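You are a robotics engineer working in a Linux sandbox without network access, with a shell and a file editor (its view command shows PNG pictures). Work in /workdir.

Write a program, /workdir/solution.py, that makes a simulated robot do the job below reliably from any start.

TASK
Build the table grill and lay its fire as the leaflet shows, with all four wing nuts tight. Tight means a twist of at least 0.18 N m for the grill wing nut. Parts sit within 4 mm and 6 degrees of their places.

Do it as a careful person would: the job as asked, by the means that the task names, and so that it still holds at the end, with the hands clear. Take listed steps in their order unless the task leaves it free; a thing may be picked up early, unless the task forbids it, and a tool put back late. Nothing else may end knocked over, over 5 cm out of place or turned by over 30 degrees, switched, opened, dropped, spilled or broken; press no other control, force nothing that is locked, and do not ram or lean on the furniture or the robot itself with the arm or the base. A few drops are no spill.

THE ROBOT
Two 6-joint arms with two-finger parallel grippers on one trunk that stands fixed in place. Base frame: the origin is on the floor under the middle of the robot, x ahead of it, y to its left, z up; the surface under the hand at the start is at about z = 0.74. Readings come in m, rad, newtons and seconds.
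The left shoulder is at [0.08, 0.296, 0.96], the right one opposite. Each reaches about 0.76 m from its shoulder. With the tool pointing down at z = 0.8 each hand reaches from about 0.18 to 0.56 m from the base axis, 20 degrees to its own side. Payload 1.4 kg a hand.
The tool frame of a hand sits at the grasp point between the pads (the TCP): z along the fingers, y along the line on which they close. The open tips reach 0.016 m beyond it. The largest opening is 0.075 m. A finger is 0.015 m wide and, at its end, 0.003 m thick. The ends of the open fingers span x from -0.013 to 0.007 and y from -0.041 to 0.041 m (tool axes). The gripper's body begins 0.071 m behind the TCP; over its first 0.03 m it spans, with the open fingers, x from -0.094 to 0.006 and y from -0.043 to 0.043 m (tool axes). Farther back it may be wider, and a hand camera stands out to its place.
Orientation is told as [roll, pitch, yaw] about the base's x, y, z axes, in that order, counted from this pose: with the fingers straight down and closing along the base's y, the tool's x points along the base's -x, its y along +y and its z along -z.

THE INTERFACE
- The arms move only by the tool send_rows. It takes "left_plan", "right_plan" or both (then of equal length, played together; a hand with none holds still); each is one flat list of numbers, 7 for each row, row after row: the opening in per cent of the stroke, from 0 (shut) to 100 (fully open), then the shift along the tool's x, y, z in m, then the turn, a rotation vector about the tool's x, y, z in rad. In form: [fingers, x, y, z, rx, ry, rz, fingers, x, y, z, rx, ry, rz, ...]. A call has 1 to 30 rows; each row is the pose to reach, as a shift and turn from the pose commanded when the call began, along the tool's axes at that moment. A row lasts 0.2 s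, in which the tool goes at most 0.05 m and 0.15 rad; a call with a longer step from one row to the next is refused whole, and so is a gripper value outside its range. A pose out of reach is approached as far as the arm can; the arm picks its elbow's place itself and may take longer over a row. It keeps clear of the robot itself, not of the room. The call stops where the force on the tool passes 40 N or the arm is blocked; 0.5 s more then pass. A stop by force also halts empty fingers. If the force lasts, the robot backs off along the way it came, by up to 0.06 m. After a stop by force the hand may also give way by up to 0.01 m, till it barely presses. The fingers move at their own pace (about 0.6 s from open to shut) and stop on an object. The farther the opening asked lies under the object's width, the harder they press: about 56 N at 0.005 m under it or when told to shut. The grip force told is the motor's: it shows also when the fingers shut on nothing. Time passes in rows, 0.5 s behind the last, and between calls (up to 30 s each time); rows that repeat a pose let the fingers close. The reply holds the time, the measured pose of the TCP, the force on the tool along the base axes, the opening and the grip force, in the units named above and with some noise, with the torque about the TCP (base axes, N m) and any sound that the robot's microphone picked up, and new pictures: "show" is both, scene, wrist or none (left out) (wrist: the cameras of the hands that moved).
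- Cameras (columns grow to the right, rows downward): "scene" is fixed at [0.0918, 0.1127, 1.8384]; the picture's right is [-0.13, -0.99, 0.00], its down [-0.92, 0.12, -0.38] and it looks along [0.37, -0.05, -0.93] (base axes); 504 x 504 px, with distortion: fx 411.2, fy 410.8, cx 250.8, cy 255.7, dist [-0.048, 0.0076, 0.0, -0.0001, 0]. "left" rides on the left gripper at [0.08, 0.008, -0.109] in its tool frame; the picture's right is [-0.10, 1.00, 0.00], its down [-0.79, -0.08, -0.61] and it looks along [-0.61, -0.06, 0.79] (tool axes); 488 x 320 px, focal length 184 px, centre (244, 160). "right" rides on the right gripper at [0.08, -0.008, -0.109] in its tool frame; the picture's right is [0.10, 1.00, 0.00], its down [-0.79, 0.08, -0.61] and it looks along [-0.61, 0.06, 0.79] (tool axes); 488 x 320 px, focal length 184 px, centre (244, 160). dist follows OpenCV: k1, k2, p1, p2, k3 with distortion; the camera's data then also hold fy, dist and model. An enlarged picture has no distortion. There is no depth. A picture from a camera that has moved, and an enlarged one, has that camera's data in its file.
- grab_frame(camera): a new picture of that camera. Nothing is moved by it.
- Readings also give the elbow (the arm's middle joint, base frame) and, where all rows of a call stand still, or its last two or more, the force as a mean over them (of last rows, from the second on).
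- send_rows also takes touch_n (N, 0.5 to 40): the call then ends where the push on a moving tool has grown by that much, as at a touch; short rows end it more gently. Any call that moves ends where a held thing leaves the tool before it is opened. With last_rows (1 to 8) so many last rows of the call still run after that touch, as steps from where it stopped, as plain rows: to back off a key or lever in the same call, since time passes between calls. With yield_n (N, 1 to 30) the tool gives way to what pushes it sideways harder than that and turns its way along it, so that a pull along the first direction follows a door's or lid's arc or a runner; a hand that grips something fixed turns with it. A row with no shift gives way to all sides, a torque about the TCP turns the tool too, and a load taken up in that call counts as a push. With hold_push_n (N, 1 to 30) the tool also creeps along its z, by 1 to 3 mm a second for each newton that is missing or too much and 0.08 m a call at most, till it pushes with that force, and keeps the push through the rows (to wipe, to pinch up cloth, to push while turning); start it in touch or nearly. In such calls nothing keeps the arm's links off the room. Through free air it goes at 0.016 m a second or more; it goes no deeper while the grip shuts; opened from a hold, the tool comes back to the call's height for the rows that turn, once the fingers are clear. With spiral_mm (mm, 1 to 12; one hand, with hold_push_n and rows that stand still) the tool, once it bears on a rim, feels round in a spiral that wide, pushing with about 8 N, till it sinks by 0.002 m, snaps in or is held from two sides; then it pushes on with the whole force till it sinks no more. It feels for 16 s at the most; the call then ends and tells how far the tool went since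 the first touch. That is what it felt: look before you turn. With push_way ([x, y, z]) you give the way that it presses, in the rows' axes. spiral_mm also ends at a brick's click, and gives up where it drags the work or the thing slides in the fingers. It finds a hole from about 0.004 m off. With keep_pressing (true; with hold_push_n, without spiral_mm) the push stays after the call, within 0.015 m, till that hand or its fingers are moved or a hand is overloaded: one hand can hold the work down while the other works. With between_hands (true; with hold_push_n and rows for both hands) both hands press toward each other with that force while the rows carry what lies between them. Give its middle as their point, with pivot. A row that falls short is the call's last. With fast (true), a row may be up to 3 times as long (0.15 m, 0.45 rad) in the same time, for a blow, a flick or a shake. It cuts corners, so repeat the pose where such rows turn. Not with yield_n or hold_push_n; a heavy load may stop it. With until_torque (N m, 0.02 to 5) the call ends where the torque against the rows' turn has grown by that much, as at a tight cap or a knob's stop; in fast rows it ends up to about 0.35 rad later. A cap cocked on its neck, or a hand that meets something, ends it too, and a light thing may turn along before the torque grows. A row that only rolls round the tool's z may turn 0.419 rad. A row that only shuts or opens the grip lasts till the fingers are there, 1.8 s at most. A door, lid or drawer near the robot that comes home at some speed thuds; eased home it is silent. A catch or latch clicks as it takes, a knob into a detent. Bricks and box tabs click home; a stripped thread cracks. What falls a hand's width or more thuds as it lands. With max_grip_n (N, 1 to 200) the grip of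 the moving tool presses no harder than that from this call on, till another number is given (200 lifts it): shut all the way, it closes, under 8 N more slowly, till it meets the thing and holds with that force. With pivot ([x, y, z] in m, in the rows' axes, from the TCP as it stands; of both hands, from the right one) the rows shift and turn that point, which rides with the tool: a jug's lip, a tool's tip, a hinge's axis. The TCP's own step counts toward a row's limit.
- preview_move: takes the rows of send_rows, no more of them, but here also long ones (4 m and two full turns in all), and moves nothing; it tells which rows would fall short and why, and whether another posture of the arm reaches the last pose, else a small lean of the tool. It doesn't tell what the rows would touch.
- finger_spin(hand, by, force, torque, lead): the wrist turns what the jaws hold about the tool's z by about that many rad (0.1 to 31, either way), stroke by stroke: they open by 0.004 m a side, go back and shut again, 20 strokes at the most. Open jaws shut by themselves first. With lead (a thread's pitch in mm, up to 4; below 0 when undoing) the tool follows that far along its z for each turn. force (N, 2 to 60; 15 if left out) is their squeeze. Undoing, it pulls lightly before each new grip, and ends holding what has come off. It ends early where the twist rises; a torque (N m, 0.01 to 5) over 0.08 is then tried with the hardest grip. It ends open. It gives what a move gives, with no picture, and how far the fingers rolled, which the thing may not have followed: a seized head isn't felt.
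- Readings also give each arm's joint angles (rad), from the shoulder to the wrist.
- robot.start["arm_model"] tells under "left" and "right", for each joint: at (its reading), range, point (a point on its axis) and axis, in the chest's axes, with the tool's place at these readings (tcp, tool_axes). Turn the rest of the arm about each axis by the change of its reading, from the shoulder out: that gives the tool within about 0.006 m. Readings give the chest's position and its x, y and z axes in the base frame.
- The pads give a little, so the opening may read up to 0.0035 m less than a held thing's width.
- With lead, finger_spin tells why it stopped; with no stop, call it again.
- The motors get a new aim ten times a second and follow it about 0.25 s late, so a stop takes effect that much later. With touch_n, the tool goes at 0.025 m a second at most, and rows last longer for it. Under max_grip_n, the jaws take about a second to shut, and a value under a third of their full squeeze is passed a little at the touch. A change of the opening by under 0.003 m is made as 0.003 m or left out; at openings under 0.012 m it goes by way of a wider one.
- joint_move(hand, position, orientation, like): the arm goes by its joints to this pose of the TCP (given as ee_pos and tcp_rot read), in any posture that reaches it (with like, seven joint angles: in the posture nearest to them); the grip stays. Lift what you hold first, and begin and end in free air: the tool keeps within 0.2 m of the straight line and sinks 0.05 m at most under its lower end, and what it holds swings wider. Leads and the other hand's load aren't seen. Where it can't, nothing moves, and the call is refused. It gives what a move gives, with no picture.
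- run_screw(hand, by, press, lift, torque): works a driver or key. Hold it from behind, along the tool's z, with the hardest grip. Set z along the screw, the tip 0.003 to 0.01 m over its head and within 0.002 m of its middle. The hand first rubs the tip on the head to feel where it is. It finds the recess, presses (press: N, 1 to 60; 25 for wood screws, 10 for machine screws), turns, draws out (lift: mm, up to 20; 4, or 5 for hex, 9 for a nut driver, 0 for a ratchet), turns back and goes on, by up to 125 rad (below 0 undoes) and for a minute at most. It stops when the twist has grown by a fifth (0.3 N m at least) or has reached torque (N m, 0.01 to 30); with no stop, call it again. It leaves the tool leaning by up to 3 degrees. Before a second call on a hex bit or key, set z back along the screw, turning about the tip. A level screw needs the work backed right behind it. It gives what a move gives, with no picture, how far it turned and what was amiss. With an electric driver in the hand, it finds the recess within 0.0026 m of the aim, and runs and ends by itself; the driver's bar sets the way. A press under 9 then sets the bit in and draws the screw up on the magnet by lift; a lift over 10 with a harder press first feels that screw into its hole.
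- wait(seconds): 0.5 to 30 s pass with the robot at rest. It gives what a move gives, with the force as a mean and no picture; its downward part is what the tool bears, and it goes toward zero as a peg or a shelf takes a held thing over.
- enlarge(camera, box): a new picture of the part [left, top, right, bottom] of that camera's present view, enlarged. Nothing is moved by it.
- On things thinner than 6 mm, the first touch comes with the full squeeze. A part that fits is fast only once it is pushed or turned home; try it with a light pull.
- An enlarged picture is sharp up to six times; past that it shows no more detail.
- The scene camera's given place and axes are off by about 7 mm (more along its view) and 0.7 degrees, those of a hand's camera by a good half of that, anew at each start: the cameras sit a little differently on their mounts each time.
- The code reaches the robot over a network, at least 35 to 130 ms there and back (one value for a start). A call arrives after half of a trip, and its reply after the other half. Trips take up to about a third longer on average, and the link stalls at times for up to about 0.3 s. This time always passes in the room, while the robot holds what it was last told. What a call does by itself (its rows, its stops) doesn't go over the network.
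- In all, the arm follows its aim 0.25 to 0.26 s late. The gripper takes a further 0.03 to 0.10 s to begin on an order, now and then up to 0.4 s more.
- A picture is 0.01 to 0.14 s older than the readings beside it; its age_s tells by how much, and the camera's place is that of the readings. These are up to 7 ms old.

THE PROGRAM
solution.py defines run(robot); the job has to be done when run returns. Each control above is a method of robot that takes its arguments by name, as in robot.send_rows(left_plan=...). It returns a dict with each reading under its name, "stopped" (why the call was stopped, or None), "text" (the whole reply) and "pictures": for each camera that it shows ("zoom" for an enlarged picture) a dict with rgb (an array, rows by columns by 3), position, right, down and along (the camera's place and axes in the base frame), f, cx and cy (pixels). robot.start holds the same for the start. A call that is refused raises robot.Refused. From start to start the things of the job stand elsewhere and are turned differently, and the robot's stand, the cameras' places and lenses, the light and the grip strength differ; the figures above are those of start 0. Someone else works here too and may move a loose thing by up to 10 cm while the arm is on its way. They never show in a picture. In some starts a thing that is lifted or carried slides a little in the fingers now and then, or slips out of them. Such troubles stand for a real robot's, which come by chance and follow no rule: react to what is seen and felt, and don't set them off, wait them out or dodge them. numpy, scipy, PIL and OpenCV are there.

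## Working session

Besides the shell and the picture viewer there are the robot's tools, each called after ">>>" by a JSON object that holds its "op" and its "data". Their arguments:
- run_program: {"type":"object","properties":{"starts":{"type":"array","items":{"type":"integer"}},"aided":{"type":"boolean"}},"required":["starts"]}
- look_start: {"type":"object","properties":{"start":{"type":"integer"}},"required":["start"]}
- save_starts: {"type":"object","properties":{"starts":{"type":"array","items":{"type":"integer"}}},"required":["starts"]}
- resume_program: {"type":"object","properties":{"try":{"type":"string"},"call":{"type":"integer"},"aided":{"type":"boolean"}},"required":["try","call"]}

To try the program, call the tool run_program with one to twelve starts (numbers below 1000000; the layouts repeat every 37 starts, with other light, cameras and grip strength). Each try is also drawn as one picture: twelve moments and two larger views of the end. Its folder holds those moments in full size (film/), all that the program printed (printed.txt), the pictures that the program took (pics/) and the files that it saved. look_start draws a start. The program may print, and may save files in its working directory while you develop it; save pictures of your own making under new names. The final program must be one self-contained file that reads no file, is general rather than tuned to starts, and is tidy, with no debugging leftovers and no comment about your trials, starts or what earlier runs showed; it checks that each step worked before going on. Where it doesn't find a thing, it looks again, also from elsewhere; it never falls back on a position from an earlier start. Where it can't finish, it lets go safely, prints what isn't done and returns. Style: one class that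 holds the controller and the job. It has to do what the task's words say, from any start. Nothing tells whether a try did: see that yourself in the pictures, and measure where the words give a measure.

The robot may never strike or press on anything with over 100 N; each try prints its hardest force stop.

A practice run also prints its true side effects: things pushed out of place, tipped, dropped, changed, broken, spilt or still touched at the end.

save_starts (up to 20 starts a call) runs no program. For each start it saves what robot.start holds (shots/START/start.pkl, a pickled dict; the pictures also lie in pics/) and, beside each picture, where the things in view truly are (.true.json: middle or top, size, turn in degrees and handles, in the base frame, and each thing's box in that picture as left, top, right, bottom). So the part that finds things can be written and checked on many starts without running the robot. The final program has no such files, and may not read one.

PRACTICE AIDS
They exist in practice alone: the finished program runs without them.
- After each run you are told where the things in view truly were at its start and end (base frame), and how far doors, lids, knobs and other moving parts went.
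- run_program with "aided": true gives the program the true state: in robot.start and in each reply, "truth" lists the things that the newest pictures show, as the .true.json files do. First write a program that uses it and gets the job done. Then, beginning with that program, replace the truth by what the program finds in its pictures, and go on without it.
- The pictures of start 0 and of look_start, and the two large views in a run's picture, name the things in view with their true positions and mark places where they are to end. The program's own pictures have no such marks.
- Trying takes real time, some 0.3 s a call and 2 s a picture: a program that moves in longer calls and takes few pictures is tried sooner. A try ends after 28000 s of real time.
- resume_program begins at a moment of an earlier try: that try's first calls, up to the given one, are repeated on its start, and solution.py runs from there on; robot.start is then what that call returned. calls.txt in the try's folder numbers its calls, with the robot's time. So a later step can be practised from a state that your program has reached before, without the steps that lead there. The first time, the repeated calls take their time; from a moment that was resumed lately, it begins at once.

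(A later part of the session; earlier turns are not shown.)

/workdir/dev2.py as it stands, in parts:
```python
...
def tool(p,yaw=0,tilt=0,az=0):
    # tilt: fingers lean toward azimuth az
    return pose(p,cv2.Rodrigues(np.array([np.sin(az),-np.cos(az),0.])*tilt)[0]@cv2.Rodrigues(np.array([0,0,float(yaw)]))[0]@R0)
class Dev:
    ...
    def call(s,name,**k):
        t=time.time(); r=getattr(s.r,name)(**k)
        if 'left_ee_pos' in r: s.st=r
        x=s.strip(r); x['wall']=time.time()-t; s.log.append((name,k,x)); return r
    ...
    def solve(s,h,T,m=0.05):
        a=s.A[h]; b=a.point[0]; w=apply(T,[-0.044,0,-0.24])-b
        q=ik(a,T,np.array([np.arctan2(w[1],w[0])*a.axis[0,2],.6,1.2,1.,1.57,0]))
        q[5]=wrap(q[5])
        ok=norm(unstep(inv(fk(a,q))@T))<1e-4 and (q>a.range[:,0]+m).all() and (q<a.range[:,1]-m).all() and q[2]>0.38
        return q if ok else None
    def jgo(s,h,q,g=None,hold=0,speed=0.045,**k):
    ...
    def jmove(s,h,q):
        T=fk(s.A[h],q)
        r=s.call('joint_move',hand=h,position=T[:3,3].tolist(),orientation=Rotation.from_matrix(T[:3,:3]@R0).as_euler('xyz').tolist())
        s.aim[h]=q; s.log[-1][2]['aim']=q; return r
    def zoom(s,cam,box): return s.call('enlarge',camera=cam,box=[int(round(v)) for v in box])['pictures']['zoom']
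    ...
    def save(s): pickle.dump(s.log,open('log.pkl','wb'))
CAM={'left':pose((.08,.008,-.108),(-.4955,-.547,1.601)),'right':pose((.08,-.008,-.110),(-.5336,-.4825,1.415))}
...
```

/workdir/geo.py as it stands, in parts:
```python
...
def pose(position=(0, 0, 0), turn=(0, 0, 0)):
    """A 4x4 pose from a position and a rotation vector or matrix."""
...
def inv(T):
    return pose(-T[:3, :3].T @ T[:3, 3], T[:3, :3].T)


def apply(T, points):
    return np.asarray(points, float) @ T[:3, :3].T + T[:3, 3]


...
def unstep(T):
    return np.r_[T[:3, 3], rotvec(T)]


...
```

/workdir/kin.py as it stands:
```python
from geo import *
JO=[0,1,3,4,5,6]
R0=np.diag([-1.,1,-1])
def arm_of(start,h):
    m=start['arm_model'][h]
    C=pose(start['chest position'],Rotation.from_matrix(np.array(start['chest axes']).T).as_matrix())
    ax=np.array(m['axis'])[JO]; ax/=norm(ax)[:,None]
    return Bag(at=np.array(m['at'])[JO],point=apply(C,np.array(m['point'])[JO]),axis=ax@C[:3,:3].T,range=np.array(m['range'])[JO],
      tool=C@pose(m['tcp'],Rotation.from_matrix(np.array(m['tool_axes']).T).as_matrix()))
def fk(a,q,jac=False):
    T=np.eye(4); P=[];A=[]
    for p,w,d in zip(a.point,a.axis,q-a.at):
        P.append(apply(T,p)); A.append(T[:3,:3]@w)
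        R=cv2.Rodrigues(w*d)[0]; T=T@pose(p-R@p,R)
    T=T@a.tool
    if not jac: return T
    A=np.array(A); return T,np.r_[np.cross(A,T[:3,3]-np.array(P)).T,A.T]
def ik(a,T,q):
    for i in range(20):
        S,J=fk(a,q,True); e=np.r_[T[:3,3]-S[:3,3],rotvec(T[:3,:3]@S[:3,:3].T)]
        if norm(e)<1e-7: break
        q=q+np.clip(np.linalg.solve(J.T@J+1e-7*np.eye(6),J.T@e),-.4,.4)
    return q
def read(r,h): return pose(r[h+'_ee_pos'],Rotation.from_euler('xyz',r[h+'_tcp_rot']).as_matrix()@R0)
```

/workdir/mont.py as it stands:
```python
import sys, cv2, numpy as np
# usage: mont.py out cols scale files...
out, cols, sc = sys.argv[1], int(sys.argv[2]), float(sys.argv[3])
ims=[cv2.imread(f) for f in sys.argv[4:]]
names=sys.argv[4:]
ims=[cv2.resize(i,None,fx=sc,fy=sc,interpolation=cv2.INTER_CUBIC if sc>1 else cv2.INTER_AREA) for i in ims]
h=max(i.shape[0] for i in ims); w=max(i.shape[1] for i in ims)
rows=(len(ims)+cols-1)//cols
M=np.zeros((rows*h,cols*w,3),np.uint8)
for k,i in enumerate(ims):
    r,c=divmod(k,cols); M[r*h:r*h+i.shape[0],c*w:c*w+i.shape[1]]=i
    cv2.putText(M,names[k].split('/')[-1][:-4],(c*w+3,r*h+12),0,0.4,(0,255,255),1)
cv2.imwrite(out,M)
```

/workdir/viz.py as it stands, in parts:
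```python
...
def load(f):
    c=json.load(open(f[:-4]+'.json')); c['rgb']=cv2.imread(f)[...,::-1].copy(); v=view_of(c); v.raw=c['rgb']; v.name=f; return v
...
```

```bash
cd /workdir; cat > t10.py <<'E'
from viz import *; from kin import *
for s in (2,5):
    D=f'runs/009_start{s}/'; out=pickle.load(open(D+'steps.pkl','rb')); L=pickle.load(open(D+'log.pkl','rb')); st=L[0][2]; a=arm_of(st,'left')
    q0=out[0][3]; Q=np.array([o[3] for o in out[:46]]); C=np.array([o[1] for o in out[:46]]); P=np.array([o[2][:3,3] for o in out[:46]])
    for j in range(6): print(s,j,' '.join('%3d'%round(v) for v in (Q[:,j]-C[0,j])*1e3))
    for j in range(3): print(s,'xyz'[j],' '.join('%3d'%round(v) for v in (P[:,j]-P[0,j])*1e4))
    R=np.array([r['right_joint angles'] for n,k,r in L if 'right_joint angles' in r])[3:140:4][:,JO]
    for j in range(6): print(s,'r',j,' '.join('%3d'%round(v) for v in (R[:,j]-R[0,j])*1e3))
E
python3 t10.py; grep -c . runs/009_start2/calls.txt; sed -n 8,14p runs/009_start2/calls.txt | cut -c1-250
```

```text
2 0   6   6   6   6   6  10  10  10  10  10  13  13  12  12  12  10   8  10   8   8   6   6   5   5   5   5   3   3   1   3   3   1   1   3   3   3   3   1   3   1   3   3   3   3   3   1
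2 1  14  14  14  14  14  14  14  14  14  14  14  14  14  14  14  14  14  14  14  14  14  14  14  14  14  16  16  16  16  16  16  25  26  25  26  26  26  25  26  25  25  25  25  23  23  21
2 2  -1  -1  -1  -1  -1  -1  -1  -1  -1   1   1   1   1   1   1   1   1   1   1   1   1   1   1   1   1   1   1   1  -1  -1  -1  -4  -4   6   6   6   6  -1  -1   1   1   1  -1  -1  -1  -1
2 3  17  17  15  15  15  12   6   8   8   5   5   5   5   5   5   5   5   5   5   5   5   5   5   5   3   3   3   3   6   5   5   6   6  -1  -1  -1   1  -1   3  -2  -2  -2  -1  -1   1  -1
2 4  11  11  11  11  11  11  11  11  11  11   9   9   9   9   9   9   9   9   9   9   9   9   9   9   9   9   7   7   7   7   7   7   7   7   7   7   7   7   7   7   7   7   9   7   7   6
2 5   7   7   7   7   7   5   7   7   7   2   3   3   3   3   3   2   2   2   2   2   2   2   0   0   0   2   0   2   2   2   2   0   2   2   2   2   2   0   2   0   2   2   2   2   2   2
2 x   0   0   3   3   3   9  23  23  23  21  20  22  24  23  23  24  23  23  24  24  23  25  25  25  27  27  26  28  26  31  33  23  24  11   9   7   5  34  26  31  28  28  34  37  34  39
2 y   0   0  -1  -2  -2  -8 -16 -16 -18 -15 -32 -30 -27 -27 -27 -18  -9 -13  -9  -7  -4  -1   3   3   6   5  11  11  11   9   9  13  12   9  15  15  17  13  11  12   8  10   8   6   7  10
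2 z   0   0   0  -1  -1   0  -3  -3  -3  -7  -3  -6  -5  -6  -6  -5  -6  -5  -5  -5  -6  -7  -7  -7  -9 -12 -12 -13  -7  -8  -9 -37 -39 -60 -66 -66 -64 -46 -47 -51 -49 -50 -43 -35 -34 -29
2 r 0   0  -1  -1  -1  -1  -1  -1  -1  -1  -1  -1  -1  -1  -1  -1  -1  -1  -1  -1  -1  -1  -1  -1  -1  -1  -1  -1  -1  -1  -1  -1  -1  -1  -1  -1
2 r 1   0   0   0   0   0   0   0   0   0   0   0   0   0   0   0   0   0   0   0   0   0   0   0   0   0   0   0   0   0   0   0   0   0   0   0
2 r 2   0   0   0   0   0   0   0   0   0   0   0   0   0   0   0   0   0   0   0   0   0   0   0   0   0   0   0   0   0   0   0   0   0   0   0
2 r 3   0   0   0   0   0   0   0   0   0   0   0   0   0   0   0   0   0   0   0   0   0   0   0   0   0   0   0   0   0   0   0   0   0   0   0
2 r 4   0   0   0   0   0   0   0   0   0   0   0   0   0   0   0   0   0   0   0   0   0   0   0   0   0   0   0   0   0   0   0   0   0   0   0
2 r 5   0   0   0   0   0   0   0   0   0   0   0   0   0   0   0   0   0   0   0   0   0   0   0   0   0   0   0   0   0   0   0   0   0   0   0
5 0   6   6   6   8   8   8  10  10  10  10  11  11  11  11  10  10   8   8   8   6   6   4   4   4   4   4   4   4   4   6   4   6   6   4   4   6   3   3   3   3   4   4   4   4   3   4
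5 1  17  12  10  10  10  10  10  10  10   8  10   8   8   8  10  10   8   8  10   8   8   8   8   8  10  10  10  10  10  13  15  17  24  24  27  29  27  27  27  27  27  27  24  22  20  12
5 2  14  11  11  11  11  11  11  11   9   9   9   9   9   9   7   7   7   7   9   9   9   9   7   9   9   9   9   9   9   7   7   7   7   7   9   7   7   7   7   7   7   7   7   7   7   7
5 3  10   8   8   8   8   8   8   5   5   5   5   5   5   5   5   5   5   5   5   5   5   5   5   5   5   5   5   3   3   3   3   3   3   3   3   3   3   3   3   3   0   1   1   0   1   0
5 4  10  12  10  10  10  10  10  10   6   6   6   6   6   6   6   6   6   6   6   5   5   5   5   5   6   6   6   5   5   6   6   6   6   6   6   6   3   5   5   5   5   5   5   5   5   6
5 5  11   8   8   8   8   6   6   6   4   4   4   4   4   4   4   4   3   1   1   1   1   1   1   1   1   3   3   1   3   3   3   3   3   3   3   3   1   1   3   1   3   3   3   3   1   3
5 x   0  23  23  19  18  20  20  25  23  23  20  20  20  20  26  26  29  31  32  33  33  35  37  37  38  37  37  38  39  34  34  32  25  26  25  23  28  27  28  28  35  35  35  38  38  46
5 y   0  -8 -11 -17 -17 -18 -19 -23 -26 -27 -32 -32 -32 -32 -32 -32 -27 -24 -23 -22 -21 -19 -14 -15 -15 -15 -15 -17 -17 -23 -20 -20 -16 -15 -12 -14 -12 -12 -13 -11 -15 -15 -16 -18 -15 -24
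5 z   0  22  24  24  23  23  25  24  26  28  25  25  25  25  30  30  30  32  31  33  32  32  33  32  30  30  30  28  28  19  12   7  -9  -8 -25 -25 -24 -23 -23 -23 -20 -19 -11  -2   2  25
5 r 0   0   0   0   0   0   0   0   0   0   0   0   0   0   0   0   0   0   0   0   0   0   0   0   0   0   0   0   0   0   0   0   0   0   0   0
5 r 1   0   0   0   0   0   0   0   0   0   0   0   0   0   0   0   0   0   0   0   0   0   0   0   0   0   0   0   0   0   0   0   0   0   0   0
5 r 2   0   0   0   0   0   0   0   0   0   0   0   0   0   0   0   0   0   0   0   0   0   0   0   0   0   0   0   0   0   0   0   0   0   0   0
5 r 3   0   0   0   0   0   0   0   0   0   0   0   0   0   0   0   0   0   0   0   0   0   0   0   0   0   0   0   0   0   0   0   0   0   0   0
5 r 4   0   0   0   0   0   0   0   0   0   0   0   0   0   0   0   0   0   0   0   0   0   0   0   0   0   0   0   0   0   0   0   0   0   0   0
5 r 5   0   0   0   0   0   0   0   0   0   0   0   0   0   0   0   0   0   0   0   0   0   0   0   0   0   0   0   0   0   0   0   0   0   0   0
298
8 6.7 s send_rows
9 6.8 s enlarge
10 7.5 s send_rows
11 7.6 s enlarge
12 8.4 s send_rows
13 8.4 s enlarge
14 9.2 s send_rows
```

```bash
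cd /workdir; cat > t10.py <<'E'
from viz import *; from kin import *
from dev2 import CAM
for s in (2,5):
    D=f'runs/009_start{s}/'; out=pickle.load(open(D+'steps.pkl','rb')); L=pickle.load(open(D+'log.pkl','rb')); st=L[0][2]; a=arm_of(st,'left')
    Z=[r['pictures']['zoom'] for n,k,r in L if n=='enlarge']
    def cam(z): return pose(z['position'],Rotation.from_matrix(np.c_[z['right'],z['down'],z['along']]).as_matrix())
    act=[];pred=[]
    for k in range(1,len(out)):
        g0,g1=[cv2.GaussianBlur(o[4],(0,0),1.3) for o in out[k-1:k+1]]; p=cv2.goodFeaturesToTrack(g0[:260],30,.1,15)
        d=cv2.calcOpticalFlowPyrLK(g0,g1,p,None,winSize=(41,41),maxLevel=3)[0][:,0]-p[:,0]
        z=Z[k-1]; C=cam(z); r=np.c_[(p[:,0]-[z['cx'],z['cy']])/z['f'],np.ones(len(p))]@C[:3,:3].T; P=C[:3,3]+r*((.748-C[2,3])/r[:,2])[:,None]
        c=apply(inv(cam(Z[k])),P); e=c[:,:2]/c[:,2:]*z['f']+[z['cx'],z['cy']]-p[:,0]
        mm=c[:,2].mean()/z['f']*1e3
        act.append(np.median(d,0)*mm); pred.append(np.median(e,0)*mm)
    act=np.array(act); pred=np.array(pred); Q=np.array([o[3] for o in out]); dQ=np.diff(Q,axis=0)*1e3
    print('rms act',act.std(0),'pred',pred.std(0),'diff',(act-pred).std(0),'cum',np.cumsum(act-pred,0).std(0))
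    for k in (range(0,46) if s==2 else range(92,115)): print(k,' '.join('%3d'%round(v) for v in dQ[k]),' act %5.1f %5.1f pred %5.1f %5.1f'%(*act[k],*pred[k]))
print(Z[0])
E
python3 t10.py
```

```text
rms act [0.5157 1.0845] pred [0.5036 1.2575] diff [0.2756 0.4221] cum [0.618  0.6381]
0   0   0   0   0   0   0  act   0.0  -0.0 pred  -0.0   0.0
1   0   0   0  -2   0   0  act  -0.3  -0.9 pred  -0.4  -0.8
2   0   0   0   0   0   0  act  -0.0  -0.0 pred   0.0  -0.0
3   0   0   0   0   0   0  act   0.0   0.0 pred   0.0  -0.0
4   4   0   0  -3   0  -2  act  -0.4  -0.8 pred   0.2  -1.2
5   0   0   0  -6   0   2  act  -0.7  -2.4 pred  -0.3  -1.6
6   0   0   0   2   0   0  act  -0.0   0.1 pred   0.0   0.0
7   0   0   0   0   0   0  act  -0.0  -0.0 pred   0.2  -0.1
8   0   0   2  -3   0  -5  act   0.2  -0.6 pred   0.7   0.1
9   3   0   0   0  -2   1  act  -0.0   0.1 pred   0.7  -0.5
10   0   0   0   0   0   0  act   0.0   0.0 pred  -0.2  -0.0
11  -1   0   0   0   0   0  act   0.0  -0.0 pred  -0.4  -0.1
12   0   0   0   0   0   0  act  -0.0   0.0 pred   0.0   0.2
13   0   0   0   0   0   0  act  -0.0   0.0 pred   0.0   0.0
14  -2   0   0   0   0  -1  act  -0.0  -0.0 pred  -0.5  -0.1
15  -2   0   0   0   0   0  act   0.0  -0.0 pred  -0.6   0.6
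16   2   0   0   0   0   0  act  -0.0   0.0 pred   0.2  -0.3
17  -2   0   0   0   0   0  act   0.1  -0.0 pred  -0.4  -0.0
18   0   0   0   0   0   0  act  -0.0   0.1 pred  -0.1   0.0
19  -2   0   0   0   0   0  act  -0.0  -0.0 pred  -0.2   0.3
20   0   0   0   0   0   0  act  -0.4   0.1 pred  -0.4  -0.2
21  -1   0   0   0   0  -2  act  -0.3   0.1 pred  -0.3   0.0
22   0   0   0   0   0   0  act  -0.0   0.0 pred  -0.0  -0.0
23   0   0   0  -2   0   0  act  -0.2  -0.0 pred  -0.3  -0.1
24   0   2   0   0   0   2  act  -0.4  -0.2 pred  -0.5   0.3
25  -2   0   0   0  -2  -2  act   0.0  -0.0 pred   0.1   0.3
26   0   0   0   0   0   2  act  -0.0   0.0 pred  -0.1  -0.1
27  -2   0  -2   3   0   0  act  -0.0  -0.4 pred   0.3   0.1
28   2   0   0  -1   0   0  act  -0.0   0.0 pred  -0.0  -0.6
29   0   0   0   0   0   0  act   0.0   0.0 pred   0.0  -0.0
30  -2   9  -3   1   0  -2  act   0.5   2.4 pred   0.0   2.4
31   0   1   0   0   0   2  act  -0.0  -0.0 pred   0.0  -0.1
32   2  -1  10  -7   0   0  act   0.4   1.7 pred   0.4   2.8
33   0   1   0   0   0   0  act   0.1   1.0 pred  -0.2   0.4
34   0   0   0   0   0   0  act   0.0  -0.0 pred   0.2   0.1
35   0   0   0   2   0   0  act  -0.4   0.1 pred  -0.1   0.3
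36  -2  -1  -7  -2   0  -2  act  -0.9  -3.6 pred  -1.1  -4.6
37   2   1   0   4   0   2  act   0.0  -0.0 pred   0.6   1.1
38  -2  -1   2  -5   0  -2  act  -0.1   0.1 pred  -0.3  -0.4
39   2   0   0   0   0   2  act   0.0  -0.0 pred   0.6   0.1
40   0   0   0   0   0   0  act  -0.1   0.0 pred  -0.3   0.0
41   0   0  -2   1   2   0  act  -0.0  -0.2 pred  -0.2  -0.7
42   0  -2   0   0  -2   0  act  -0.2  -0.5 pred  -0.0  -1.0
43   0   0   0   2   0   0  act   0.0  -0.0 pred   0.0   0.5
44  -2  -2   0  -2  -1   0  act  -0.1  -0.3 pred  -0.3  -1.7
45   2  -1   0   0   1   0  act   0.0  -0.5 pred   0.0   0.5
rms act [0.3599 0.9651] pred [0.3659 0.9917] diff [0.2999 0.4206] cum [0.8188 0.4656]
92  -2   0   0   0   0  -2  act  -0.0  -0.0 pred  -0.5  -0.2
93   0   0   0   0   0   0  act  -0.0   0.1 pred  -0.0   0.0
94   2   0   0  -2   3   2  act  -0.6  -0.1 pred  -0.2  -1.4
95  -4   0   0  -2   0  -2  act  -0.3  -1.2 pred  -0.5   0.0
96   0   0   0   0   0   0  act  -0.0   0.0 pred  -0.7   0.2
97   0   0   0   0   0   0  act   0.0  -0.0 pred  -0.0  -0.0
98   4   0  -2   2   9   2  act  -2.1   0.0 pred  -1.5  -0.2
99  -2   0   2   0  -2  -2  act  -0.0   0.0 pred  -0.1  -0.2
100  -2   0   0  -2   0   0  act   0.0  -0.1 pred  -0.5  -0.0
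101   2   0   0   2   9   0  act  -1.9  -0.1 pred  -1.5  -0.3
102   0   0   0   0  -2   0  act  -0.0   0.0 pred   0.0   0.0
103   0   0   0   0   0   0  act   0.0  -0.0 pred  -0.0   0.0
104   2   0   0   0   2   2  act   0.0   0.0 pred   0.6   0.1
105  -4   0  -2   0  -4  -2  act   0.1  -0.0 pred  -0.1   0.1
106   0   0   2   0   0   0  act  -0.0  -0.1 pred  -0.1  -0.1
107   2   0   0   0   0   0  act  -0.0   0.1 pred   0.4   0.2
108   2   0   0   0   0   0  act  -0.0  -0.0 pred   0.3   0.0
109  -4   0   0  -2  -5   0  act   1.3   0.1 pred   0.6  -0.4
110   2   0   0   0   0   0  act   0.0  -0.0 pred   0.5   0.1
111   0   0   0   0   0   0  act   0.0   0.0 pred   0.2   0.2
112   0   0   0   0  -3   0  act   0.7  -0.0 pred   0.5   0.0
113  -2   2  -2   0  -2   0  act   0.5   0.0 pred   0.5   0.2
114   2  -2   2   0   0   0  act  -0.0   0.0 pred   0.0  -0.1
{'position': array([0.2221, 0.1679, 0.9654]), 'right': array([0.3837, 0.9233, 0.0165]), 'down': array([ 0.6899, -0.2984,  0.6594]), 'along': array([ 0.6138, -0.2416, -0.7515]), 'f': 1087.8, 'cx': 244.0, 'cy': 592.6, 'age_s': 0.085}
```

```bash
cd /workdir
cat > solution.py <<'E'
import sys; sys.path.insert(0,'/workdir')
from dev2 import *
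DD=np.array([4,13,9,10,9,7.5])*1e-3
def run(robot):
    d=Dev(robot,570); h='left'; out=[]; rng=np.random.default_rng(0)
    def play(qs):
        a=d.A[h]; T0=fk(a,d.aim[h]); r=d.call('send_rows',left_plan=[float(v) for q in qs for v in [100,*unstep(inv(T0)@fk(a,q))]]); d.aim[h]=qs[-1]; return r
    try:
        P=np.array(robot.start['truth'][0]['centre'])
        d.jmove('right',d.solve('right',tool((0.22,-0.52,0.98),-0.8)))
        T=tool((P[0]-.02,P[1]+.1,.83),-0.3,0.1,-.4); q0=d.solve(h,T); d.jgo(h,q0+.04); d.jgo(h,q0)
        s=np.array([1,-1,1,1,1,1])*(DD*2+.012)
        for mode in range(7):
            for k in range(16):
                q=q0+rng.normal(0,.002,6)
                if mode==0: qs=[q+s*t for t in(1,1,.5,0)]
                if mode==1: qs=[q+s*t for t in(1,1,0)]
                if mode==2: qs=[q+s*t for t in(1,1,.7,.45,.25,.1,0)]
                if mode==3: qs=[q+DD*[1,-1,1,1,1,1]*t for t in(3,-2.7,2.4,-2.1,1.8,-1.5,1.2,-.9,.6,0)]
                if mode==4: qs=[q+DD*[1,-1,1,1,1,1]*t for t in(2,2,-1.7,-1.7,1.4,1.4,-1.1,-1.1,.8,.8,0)]
                if mode==5: qs=[q+s*t for t in(1,1,.5,0,0)]+[q+DD*[1,-1,1,1,1,1]*.7]
                if mode==6: qs=[q+s*t for t in(2,2,1,0)]
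                r=play(qs); z=d.zoom(h,[203,70,285,124]); out.append((mode,q,np.array(r[h+'_joint angles'])[JO],cv2.cvtColor(z['rgb'],cv2.COLOR_RGB2GRAY)))
        pickle.dump(out,open('steps.pkl','wb'))
    finally: d.save()
E
cat > t10.py <<'E'
from viz import *; from kin import *
from dev2 import CAM
for D in sorted(glob.glob('runs/010_*/')):
    out=pickle.load(open(D+'steps.pkl','rb')); L=pickle.load(open(D+'log.pkl','rb')); st=L[0][2]; a=arm_of(st,'left')
    Z=[r['pictures']['zoom'] for n,k,r in L if n=='enlarge']
    for m in range(7):
        I=[i for i,o in enumerate(out) if o[0]==m]; act=[];pc=[];pm=[]; k0=I[1]; z=Z[k0]
        for k in I[1:]:
            g0,g1=[cv2.GaussianBlur(out[i][3],(0,0),1.3) for i in(k0,k)]; p=cv2.goodFeaturesToTrack(g0,30,.1,15)
            d=cv2.calcOpticalFlowPyrLK(g0,g1,p,None,winSize=(41,41),maxLevel=3)[0][:,0]-p[:,0]
            for col,res in((1,pc),(2,pm)):
                C=fk(a,out[k0][col])@CAM['left']; r=np.c_[(p[:,0]-[z['cx'],z['cy']])/z['f'],np.ones(len(p))]@C[:3,:3].T; P=C[:3,3]+r*((.748-C[2,3])/r[:,2])[:,None]
                c=apply(inv(fk(a,out[k][col])@CAM['left']),P); e=c[:,:2]/c[:,2:]*z['f']+[z['cx'],z['cy']]-p[:,0]
                res.append(np.median(d-e,0)*c[:,2].mean()/z['f']*1e3)
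        o=np.array([out[i][1]-out[i][2] for i in I[1:]])*1e3
        print(D[5:-1],m,'vs cmd',np.std(pc,0).round(2),'vs read',np.std(pm,0).round(2),'off',o.mean(0).round(1),o.std(0).round(1))
E
```

```text
(no output)
```

>>> {"op": "run_program", "data": {"starts": [2,5], "aided": true}}

```text
start 2: the program ran to its end; ended at 218 s after 227 calls; force stops 0; side effects: none; picture: runs/010_start2/film.png
truly, at the start (base frame, m): grill foot plate middle [0.476, 0.143, 0.752], turned -89.0 degrees; ash pan middle [0.392, 0.428, 0.748], turned 93.0 degrees; grill leg middle [0.585, 0.281, 0.789], turned -90.0 degrees; grill leg middle [0.585, 0.237, 0.789], turned -90.0 degrees; grill leg middle [0.585, 0.193, 0.789], turned -90.0 degrees; grill leg middle [0.585, 0.149, 0.789], turned -90.0 degrees; fire bowl middle [0.587, 0.44, 0.762], turned 9.0 degrees; grill handle middle [0.326, 0.22, 0.747], turned 2.0 degrees; grill handle middle [0.303, -0.04, 0.747], turned -1.0 degrees; charcoal grate middle [0.618, -0.157, 0.747], turned 180.0 degrees; charcoal log middle [0.34, -0.338, 0.754], turned -3.0 degrees; charcoal log middle [0.533, -0.373, 0.754], turned 56.0 degrees; charcoal log middle [0.542, -0.066, 0.754], turned 4.0 degrees; wood-wool firelighter middle [0.263, -0.113, 0.755], turned -107.0 degrees; wood-wool firelighter middle [0.429, -0.296, 0.755], turned -71.0 degrees; cooking rack middle [0.415, -0.163, 0.759], turned 119.0 degrees
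truly, at the end (base frame, m): grill foot plate middle [0.476, 0.143, 0.752], turned -89.0 degrees; ash pan middle [0.392, 0.428, 0.748], turned 93.0 degrees; grill leg middle [0.585, 0.237, 0.789], turned -90.0 degrees; grill leg middle [0.585, 0.193, 0.789], turned -90.0 degrees; grill leg middle [0.585, 0.149, 0.789], turned -90.0 degrees; fire bowl middle [0.587, 0.44, 0.762], turned 9.0 degrees; grill handle middle [0.326, 0.22, 0.747], turned 2.0 degrees; grill handle middle [0.303, -0.04, 0.747], turned -1.0 degrees; charcoal grate middle [0.618, -0.157, 0.747], turned 180.0 degrees; charcoal log middle [0.34, -0.338, 0.754], turned -3.0 degrees; charcoal log middle [0.533, -0.373, 0.754], turned 56.0 degrees; charcoal log middle [0.542, -0.066, 0.754], turned 4.0 degrees; wood-wool firelighter middle [0.263, -0.113, 0.755], turned -107.0 degrees; wood-wool firelighter middle [0.429, -0.296, 0.755], turned -71.0 degrees; cooking rack middle [0.415, -0.163, 0.759], turned 119.0 degrees; wind shield middle [0.584, 0.045, 0.783], turned -90.0 degrees

start 5: the program ran to its end; ended at 217 s after 227 calls; force stops 0; side effects: none; picture: runs/010_start5/film.png
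truly, at the start (base frame, m): grill foot plate middle [0.331, 0.032, 0.752], turned 91.0 degrees; ash pan middle [0.26, 0.323, 0.748], turned -91.0 degrees; grill leg middle [0.485, 0.181, 0.789], turned -90.0 degrees; grill leg middle [0.485, 0.137, 0.789], turned -90.0 degrees; grill leg middle [0.485, 0.093, 0.789], turned -90.0 degrees; grill leg middle [0.485, 0.049, 0.789], turned -90.0 degrees; fire bowl middle [0.491, 0.354, 0.762], turned 107.0 degrees; grill handle middle [0.184, 0.093, 0.747], turned 9.0 degrees; grill handle middle [0.194, -0.103, 0.747], turned -18.0 degrees; charcoal grate middle [0.604, -0.309, 0.747], turned -162.0 degrees; charcoal log middle [0.228, -0.289, 0.754], turned -149.0 degrees; charcoal log middle [0.514, -0.181, 0.754], turned -23.0 degrees; charcoal log middle [0.277, -0.427, 0.754], turned -144.0 degrees; wood-wool firelighter middle [0.342, -0.458, 0.755], turned -150.0 degrees; wood-wool firelighter middle [0.448, -0.152, 0.755], turned 179.0 degrees; cooking rack middle [0.363, -0.248, 0.759], turned -82.0 degrees
truly, at the end (base frame, m): grill foot plate middle [0.331, 0.032, 0.752], turned 91.0 degrees; ash pan middle [0.26, 0.323, 0.748], turned -91.0 degrees; grill leg middle [0.485, 0.181, 0.789], turned -90.0 degrees; grill leg middle [0.485, 0.137, 0.789], turned -90.0 degrees; grill leg middle [0.485, 0.093, 0.789], turned -90.0 degrees; grill leg middle [0.485, 0.049, 0.789], turned -90.0 degrees; fire bowl middle [0.491, 0.354, 0.762], turned 107.0 degrees; grill handle middle [0.184, 0.093, 0.747], turned 9.0 degrees; grill handle middle [0.194, -0.103, 0.747], turned -18.0 degrees; charcoal grate middle [0.604, -0.309, 0.747], turned -162.0 degrees; charcoal log middle [0.228, -0.289, 0.754],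 turned -149.0 degrees; charcoal log middle [0.514, -0.181, 0.754], turned -23.0 degrees; charcoal log middle [0.277, -0.427, 0.754], turned -144.0 degrees; wood-wool firelighter middle [0.342, -0.458, 0.755], turned -150.0 degrees; wood-wool firelighter middle [0.448, -0.152, 0.755], turned 179.0 degrees; cooking rack middle [0.363, -0.248, 0.759], turned -82.0 degrees
```

```bash
cd /workdir; python3 t10.py
```

```text
010_start2 0 vs cmd [0.85 1.7 ] vs read [0.33 0.53] off [ -5.4  15.2  -8.8  -8.3 -11.3  -7.3] [1.8 2.2 4.7 3.5 2.  1.8]
010_start2 1 vs cmd [0.85 1.51] vs read [0.46 0.63] off [ -6.2  16.  -11.6  -6.6 -10.   -7.4] [1.1 2.5 4.5 3.  2.4 2.8]
010_start2 2 vs cmd [0.55 1.23] vs read [0.33 0.6 ] off [ -5.   14.1  -6.4  -9.7 -13.   -7. ] [1.7 1.6 3.2 3.1 2.7 2.8]
010_start2 3 vs cmd [0.58 1.09] vs read [0.47 0.52] off [ 0.4 -1.8 -0.9 -2.4 -1.   0.8] [1.3 2.3 3.5 3.3 1.4 2.1]
010_start2 4 vs cmd [0.77 1.3 ] vs read [0.44 0.39] off [ 0.3 -1.6 -2.7 -0.3 -1.1  0.1] [1.  3.  3.8 2.8 1.  1.7]
010_start2 5 vs cmd [0.63 0.89] vs read [0.35 0.49] off [ -6.1  15.7  -8.7  -8.5 -13.   -8.2] [1.1 1.5 3.2 3.4 1.9 1.7]
010_start2 6 vs cmd [0.97 0.76] vs read [0.36 0.55] off [ -3.2  10.5  -3.  -11.2 -11.2  -6. ] [1.7 2.9 4.8 3.  2.3 2.2]
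010_start5 0 vs cmd [0.6 0.9] vs read [0.29 0.5 ] off [ -3.8  12.5 -10.8  -9.1  -8.8  -7.5] [2.6 3.3 3.2 1.9 2.1 2.8]
010_start5 1 vs cmd [0.74 1.61] vs read [0.27 1.89] off [ -4.6  14.9 -13.6  -5.5  -7.5  -7.2] [2.6 2.2 4.  3.9 1.9 3.2]
010_start5 2 vs cmd [0.41 0.75] vs read [0.31 0.37] off [ -5.1  12.  -11.6  -8.8 -11.4  -8.4] [2.1 2.4 2.3 2.4 2.  2. ]
010_start5 3 vs cmd [0.76 0.95] vs read [0.39 0.48] off [-0.9 -0.6 -4.7 -0.8 -1.1  0.5] [1.2 2.4 1.9 2.7 1.3 1.5]
010_start5 4 vs cmd [0.63 0.8 ] vs read [0.44 0.49] off [-1.5 -0.2 -5.  -0.6 -0.7 -1.1] [1.5 3.1 3.3 2.2 1.6 2. ]
010_start5 5 vs cmd [0.65 0.66] vs read [0.4  0.35] off [ -7.3  15.1 -13.4  -9.  -11.7  -9.5] [2.3 3.  3.  2.1 1.8 2.2]
010_start5 6 vs cmd [0.67 0.78] vs read [0.23 0.47] off [ -4.6  11.3 -11.8  -9.1  -9.7  -8.8] [2.4 3.2 4.2 3.4 1.6 1.8]
```

```bash
cd /workdir
cat > t11.py <<'E'
from viz import *; from kin import *
for s in (0,5):
  st=pickle.load(open(f'shots/{s}/start.pkl','rb'))
  for h in('left','right'):
    a=arm_of(st,h); q=np.array([0,0,np.pi/2,np.pi/2,np.pi/2,0]); T,J=fk(a,q,True); F=np.eye(4); P=[]
    for p,w,d in zip(a.point,a.axis,q-a.at):
        P.append(apply(F,p)); R=cv2.Rodrigues(w*d)[0]; F=F@pose(p-R@p,R)
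    print(np.c_[P,J[3:].T,a.range]); print(T[:3]) 
for s in range(12):
    tr=json.load(open(f'shots/{s}/pics/000_scene.true.json'))['things']
    print(s,' '.join('%s(%d,%d,%d)'%(t['name'].split()[-1][:4],t['centre'][0]*1e3,t['centre'][1]*1e3,t['yaw']) for i,t in enumerate(tr) if i not in(3,4,5)))
E
python3 t11.py; python3 mont.py v/a.png 4 0.9 shots/{0,1,2,3,4,5,6,7,8,9,10,11}/pics/000_scene.png
```

```text
[[ 0.0603  0.3     0.9193  0.      0.     -1.     -2.5831  3.0194]
 [ 0.0804  0.2999  0.9602  0.0003  1.      0.     -1.5359  2.0595]
 [ 0.0803  0.3     1.2242  0.0003  1.     -0.      0.0349  3.0543]
 [ 0.3253  0.2999  1.2842  0.0003  1.     -0.     -1.5359  1.5359]
 [ 0.3648  0.2998  1.2102  1.     -0.0004  0.0001  0.0349  3.1067]
 [ 0.3253  0.2999  1.1749 -0.0001 -0.      1.     -2.0595  2.0595]]
[[-1.      0.0004  0.0001  0.2814]
 [ 0.0004  1.      0.0001  0.3   ]
 [-0.0001  0.0001 -1.      1.0439]]
[[ 0.0601 -0.3     0.9193  0.      0.      1.     -2.5831  3.0194]
 [ 0.0801 -0.3     0.9602  0.0004  1.      0.     -1.5359  2.0595]
 [ 0.0801 -0.3     1.2242  0.0004  1.     -0.      0.0349  3.0543]
 [ 0.3251 -0.3001  1.2842  0.0004  1.     -0.     -1.5359  1.5359]
 [ 0.3646 -0.3001  1.2102 -1.      0.0004  0.0001  0.0349  3.1067]
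 [ 0.3251 -0.3001  1.1749 -0.0001 -0.0001 -1.     -2.0595  2.0595]]
[[-1.      0.0004 -0.0001  0.2811]
 [ 0.0004  1.     -0.0001 -0.3001]
 [ 0.0001 -0.0001 -1.      1.0439]]
[[ 0.0601  0.3001  0.9191  0.      0.     -1.     -2.5831  3.0194]
 [ 0.0801  0.3     0.96    0.0005  1.      0.     -1.5359  2.0595]
 [ 0.0801  0.3     1.224   0.0005  1.     -0.      0.0349  3.0543]
 [ 0.3251  0.2999  1.284   0.0005  1.      0.     -1.5359  1.5359]
 [ 0.3646  0.2999  1.21    1.     -0.0005 -0.0001  0.0349  3.1067]
 [ 0.3251  0.2999  1.1747  0.0001  0.      1.     -2.0595  2.0595]]
[[-1.      0.0005 -0.0001  0.2811]
 [ 0.0005  1.     -0.      0.3   ]
 [ 0.0001 -0.     -1.      1.0437]]
[[ 0.0599 -0.2999  0.9191  0.      0.      1.     -2.5831  3.0194]
 [ 0.0799 -0.2999  0.96    0.0004  1.      0.     -1.5359  2.0595]
 [ 0.0798 -0.2999  1.224   0.0004  1.     -0.      0.0349  3.0543]
 [ 0.3249 -0.3     1.2841  0.0004  1.      0.     -1.5359  1.5359]
 [ 0.3643 -0.3     1.21   -1.      0.0004  0.      0.0349  3.1067]
 [ 0.3249 -0.3     1.1747  0.      0.0001 -1.     -2.0595  2.0595]]
[[-1.      0.0004  0.      0.2808]
 [ 0.0004  1.      0.     -0.3   ]
 [-0.      0.     -1.      1.0437]]
0 plat(464,54,90) pan(373,306,-151) leg(585,231,-90) bowl(590,388,98) hand(304,-79,16) hand(262,161,0) grat(587,-216,-79) log(278,-306,-96) log(357,-362,96) log(436,-350,157) fire(292,-183,140) fire(300,-243,-170) rack(423,-176,-103)
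1 plat(400,121,-93) pan(297,546,-108) leg(535,281,-90) bowl(529,493,64) hand(273,197,-15) hand(237,9,-13) grat(524,-173,168) log(210,-299,27) log(293,-278,97) log(610,-303,-61) fire(267,-126,-56) fire(291,-3,-77) rack(356,-120,-98)
2 plat(476,143,-89) pan(392,428,93) leg(585,281,-90) bowl(587,440,9) hand(326,220,2) hand(303,-40,-1) grat(618,-157,180) log(340,-338,-3) log(533,-373,56) log(542,-66,4) fire(263,-113,-107) fire(429,-296,-71) rack(415,-163,119)
3 plat(364,94,-93) pan(343,347,-96) leg(535,181,-90) bowl(553,405,-38) hand(227,80,8) hand(228,-177,-13) grat(372,-442,172) log(483,-161,-85) log(241,-353,155) log(512,-412,-158) fire(588,-313,151) fire(249,-61,86) rack(362,-151,104)
4 plat(411,110,-90) pan(364,473,-92) leg(535,281,-90) bowl(557,487,-156) hand(266,238,-178) hand(215,4,-4) grat(511,-129,81) log(235,-247,25) log(576,-290,58) log(392,-257,30) fire(264,-54,154) fire(285,-326,31) rack(367,-111,-92)
5 plat(331,32,91) pan(260,323,-91) leg(485,181,-90) bowl(491,354,107) hand(184,93,9) hand(194,-103,-18) grat(604,-309,-162) log(228,-289,-149) log(514,-181,-23) log(277,-427,-144) fire(342,-458,-150) fire(448,-152,179) rack(363,-248,-82)
6 plat(509,73,-89) pan(483,395,-172) leg(635,231,-90) bowl(714,438,20) hand(413,226,-89) hand(374,40,0) grat(596,-209,86) log(361,-347,-94) log(669,-333,112) log(339,-252,-31) fire(521,-364,-179) fire(327,-16,34) rack(458,-202,-97)
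7 plat(443,-34,110) pan(334,330,-90) leg(585,131,-90) bowl(604,380,-125) hand(275,48,-6) hand(287,-147,173) grat(693,-326,-180) log(350,-309,-179) log(556,-443,23) log(331,-456,97) fire(365,-510,72) fire(531,-373,95) rack(441,-269,-86)
8 plat(491,65,-98) pan(378,516,-111) leg(635,181,-90) bowl(547,343,-94) hand(326,-107,9) hand(464,-118,94) grat(657,-250,-117) log(335,-415,76) log(578,-393,-43) log(411,-411,-172) fire(321,-310,145) fire(496,-368,125) rack(418,-252,92)
9 plat(415,140,-99) pan(325,500,96) leg(535,281,-90) bowl(507,472,-97) hand(257,372,-95) hand(215,3,-166) grat(581,-139,100) log(540,-261,-90) log(289,-271,-42) log(606,39,-64) fire(233,116,176) fire(391,-266,-103) rack(358,-104,-43)
10 plat(511,14,-89) pan(403,351,-97) leg(635,181,-90) bowl(659,378,161) hand(378,11,-165) hand(307,-156,-6) grat(662,-258,-111) log(345,-488,77) log(538,-390,-100) log(567,-473,-146) fire(352,-305,-46) fire(472,-450,-62) rack(488,-225,-63)
11 plat(403,-28,-88) pan(339,346,-89) leg(535,131,-90) bowl(511,340,70) hand(273,-74,-12) hand(250,-271,150) grat(477,-314,-91) log(314,-460,123) log(430,-528,140) log(637,-457,18) fire(264,71,58) fire(558,-289,170) rack(365,-265,-90)
```

View /workdir/v/a.png

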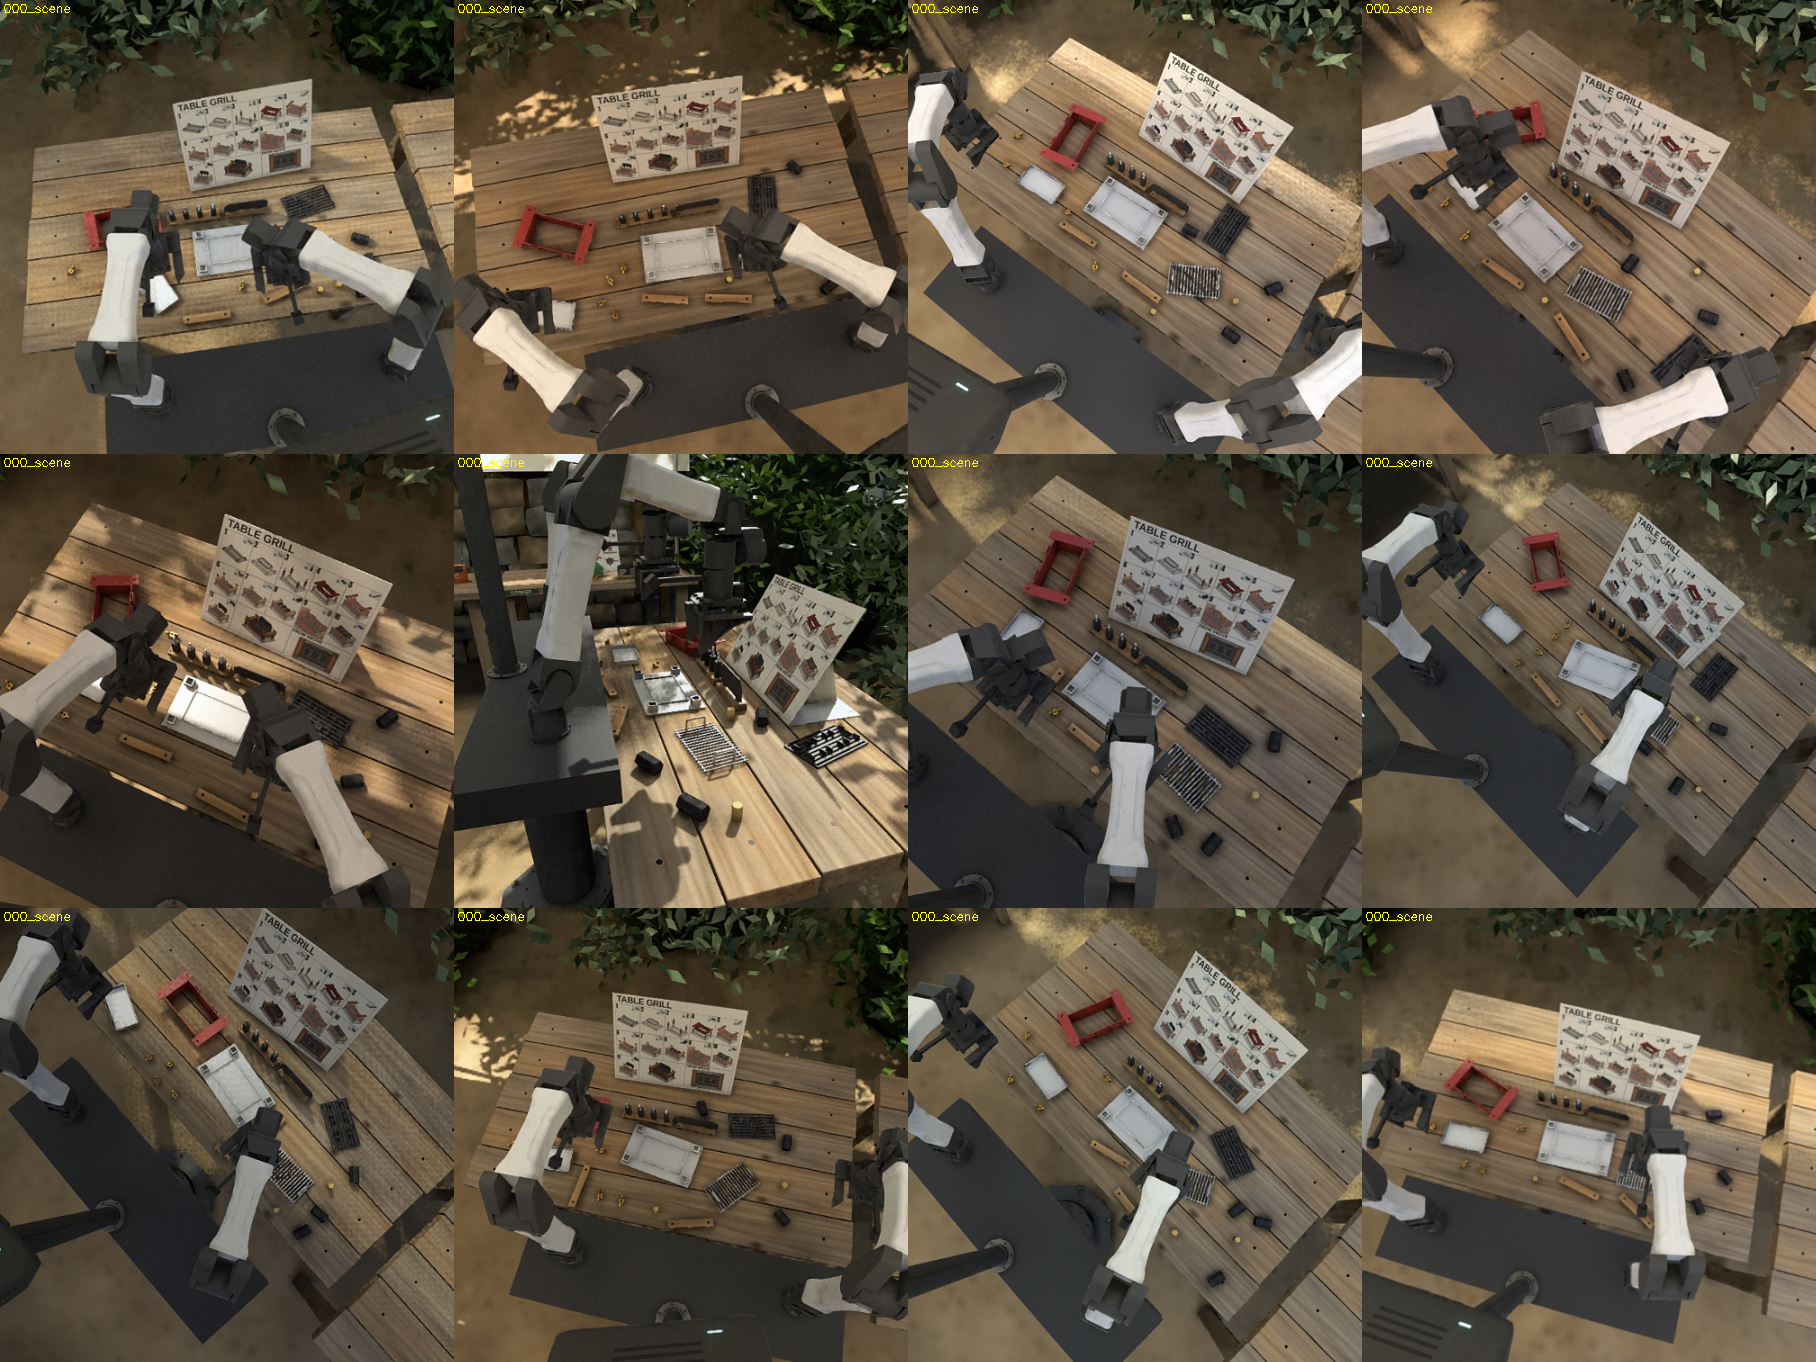

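```bash
cd /workdir; cat > solution.py <<'E'
import sys; sys.path.insert(0,'/workdir')
from dev2 import *
def pano(d,cam,box,zoom):
    size=np.array((504,504) if cam=='scene' else (488,320)); tile=size/zoom; lo,hi=np.array(box[:2]),np.array(box[2:])
    n=np.maximum(np.ceil((hi-lo-6)/(tile-6)),1).astype(int); P=[]
    for u in np.linspace(lo[0],hi[0]-tile[0],n[0]):
        for v in np.linspace(lo[1],hi[1]-tile[1],n[1]): P.append(d.zoom(cam,[u,v,u+tile[0],v+tile[1]]))
    return P
def run(robot):
    d=Dev(robot,400); out=[]
    try:
        for h,sg in(('left',1),('right',-1)): d.jgo(h,d.solve(h,tool((0.06,0.58*sg,0.98),1.57*sg)))
        out.append(('scene',pano(d,'scene',[0,0,504,504],2.9),d.st))
        for h,sg in(('left',1),('right',-1)):
            for p,yaw,tilt,az in (((.30,.42,.99),.1,.0,0),((.40,.40,.99),.1,.3,.1),((.33,.12,.99),-.1,.15,-.3)):
                d.jgo(h,d.solve(h,tool(np.multiply(p,(1,sg,1)),yaw*sg,tilt,az*sg),0.0)); out.append((h,pano(d,h,[50,0,438,133],2.4),d.st))
            d.jgo(h,d.solve(h,tool((0.06,0.58*sg,0.98),1.57*sg)))
        pickle.dump(out,open('survey.pkl','wb'))
    finally: d.save()
if __name__=='__main__':
    class R: start=pickle.load(open('shots/0/start.pkl','rb'))
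    d=Dev(R)
    for p,yaw,tilt,az in (((.30,.42,.99),.1,.0,0),((.40,.40,.99),.1,.3,.1),((.33,.12,.99),-.1,.15,-.3),((0.06,0.58,0.98),1.57,0,0)): print(d.solve('left',tool(p,yaw,tilt,az),0))
E
python3 solution.py
```

```text
[-0.4138  0.1424  1.6337  1.3656  1.5707 -0.3135]
[-0.2904  0.205   1.5504  1.0914  1.5149 -0.1817]
[0.5487 0.2161 1.5313 1.2489 1.6076 0.4464]
[-1.5719  0.1974  1.6086  1.3357  1.5707 -0.0015]
```

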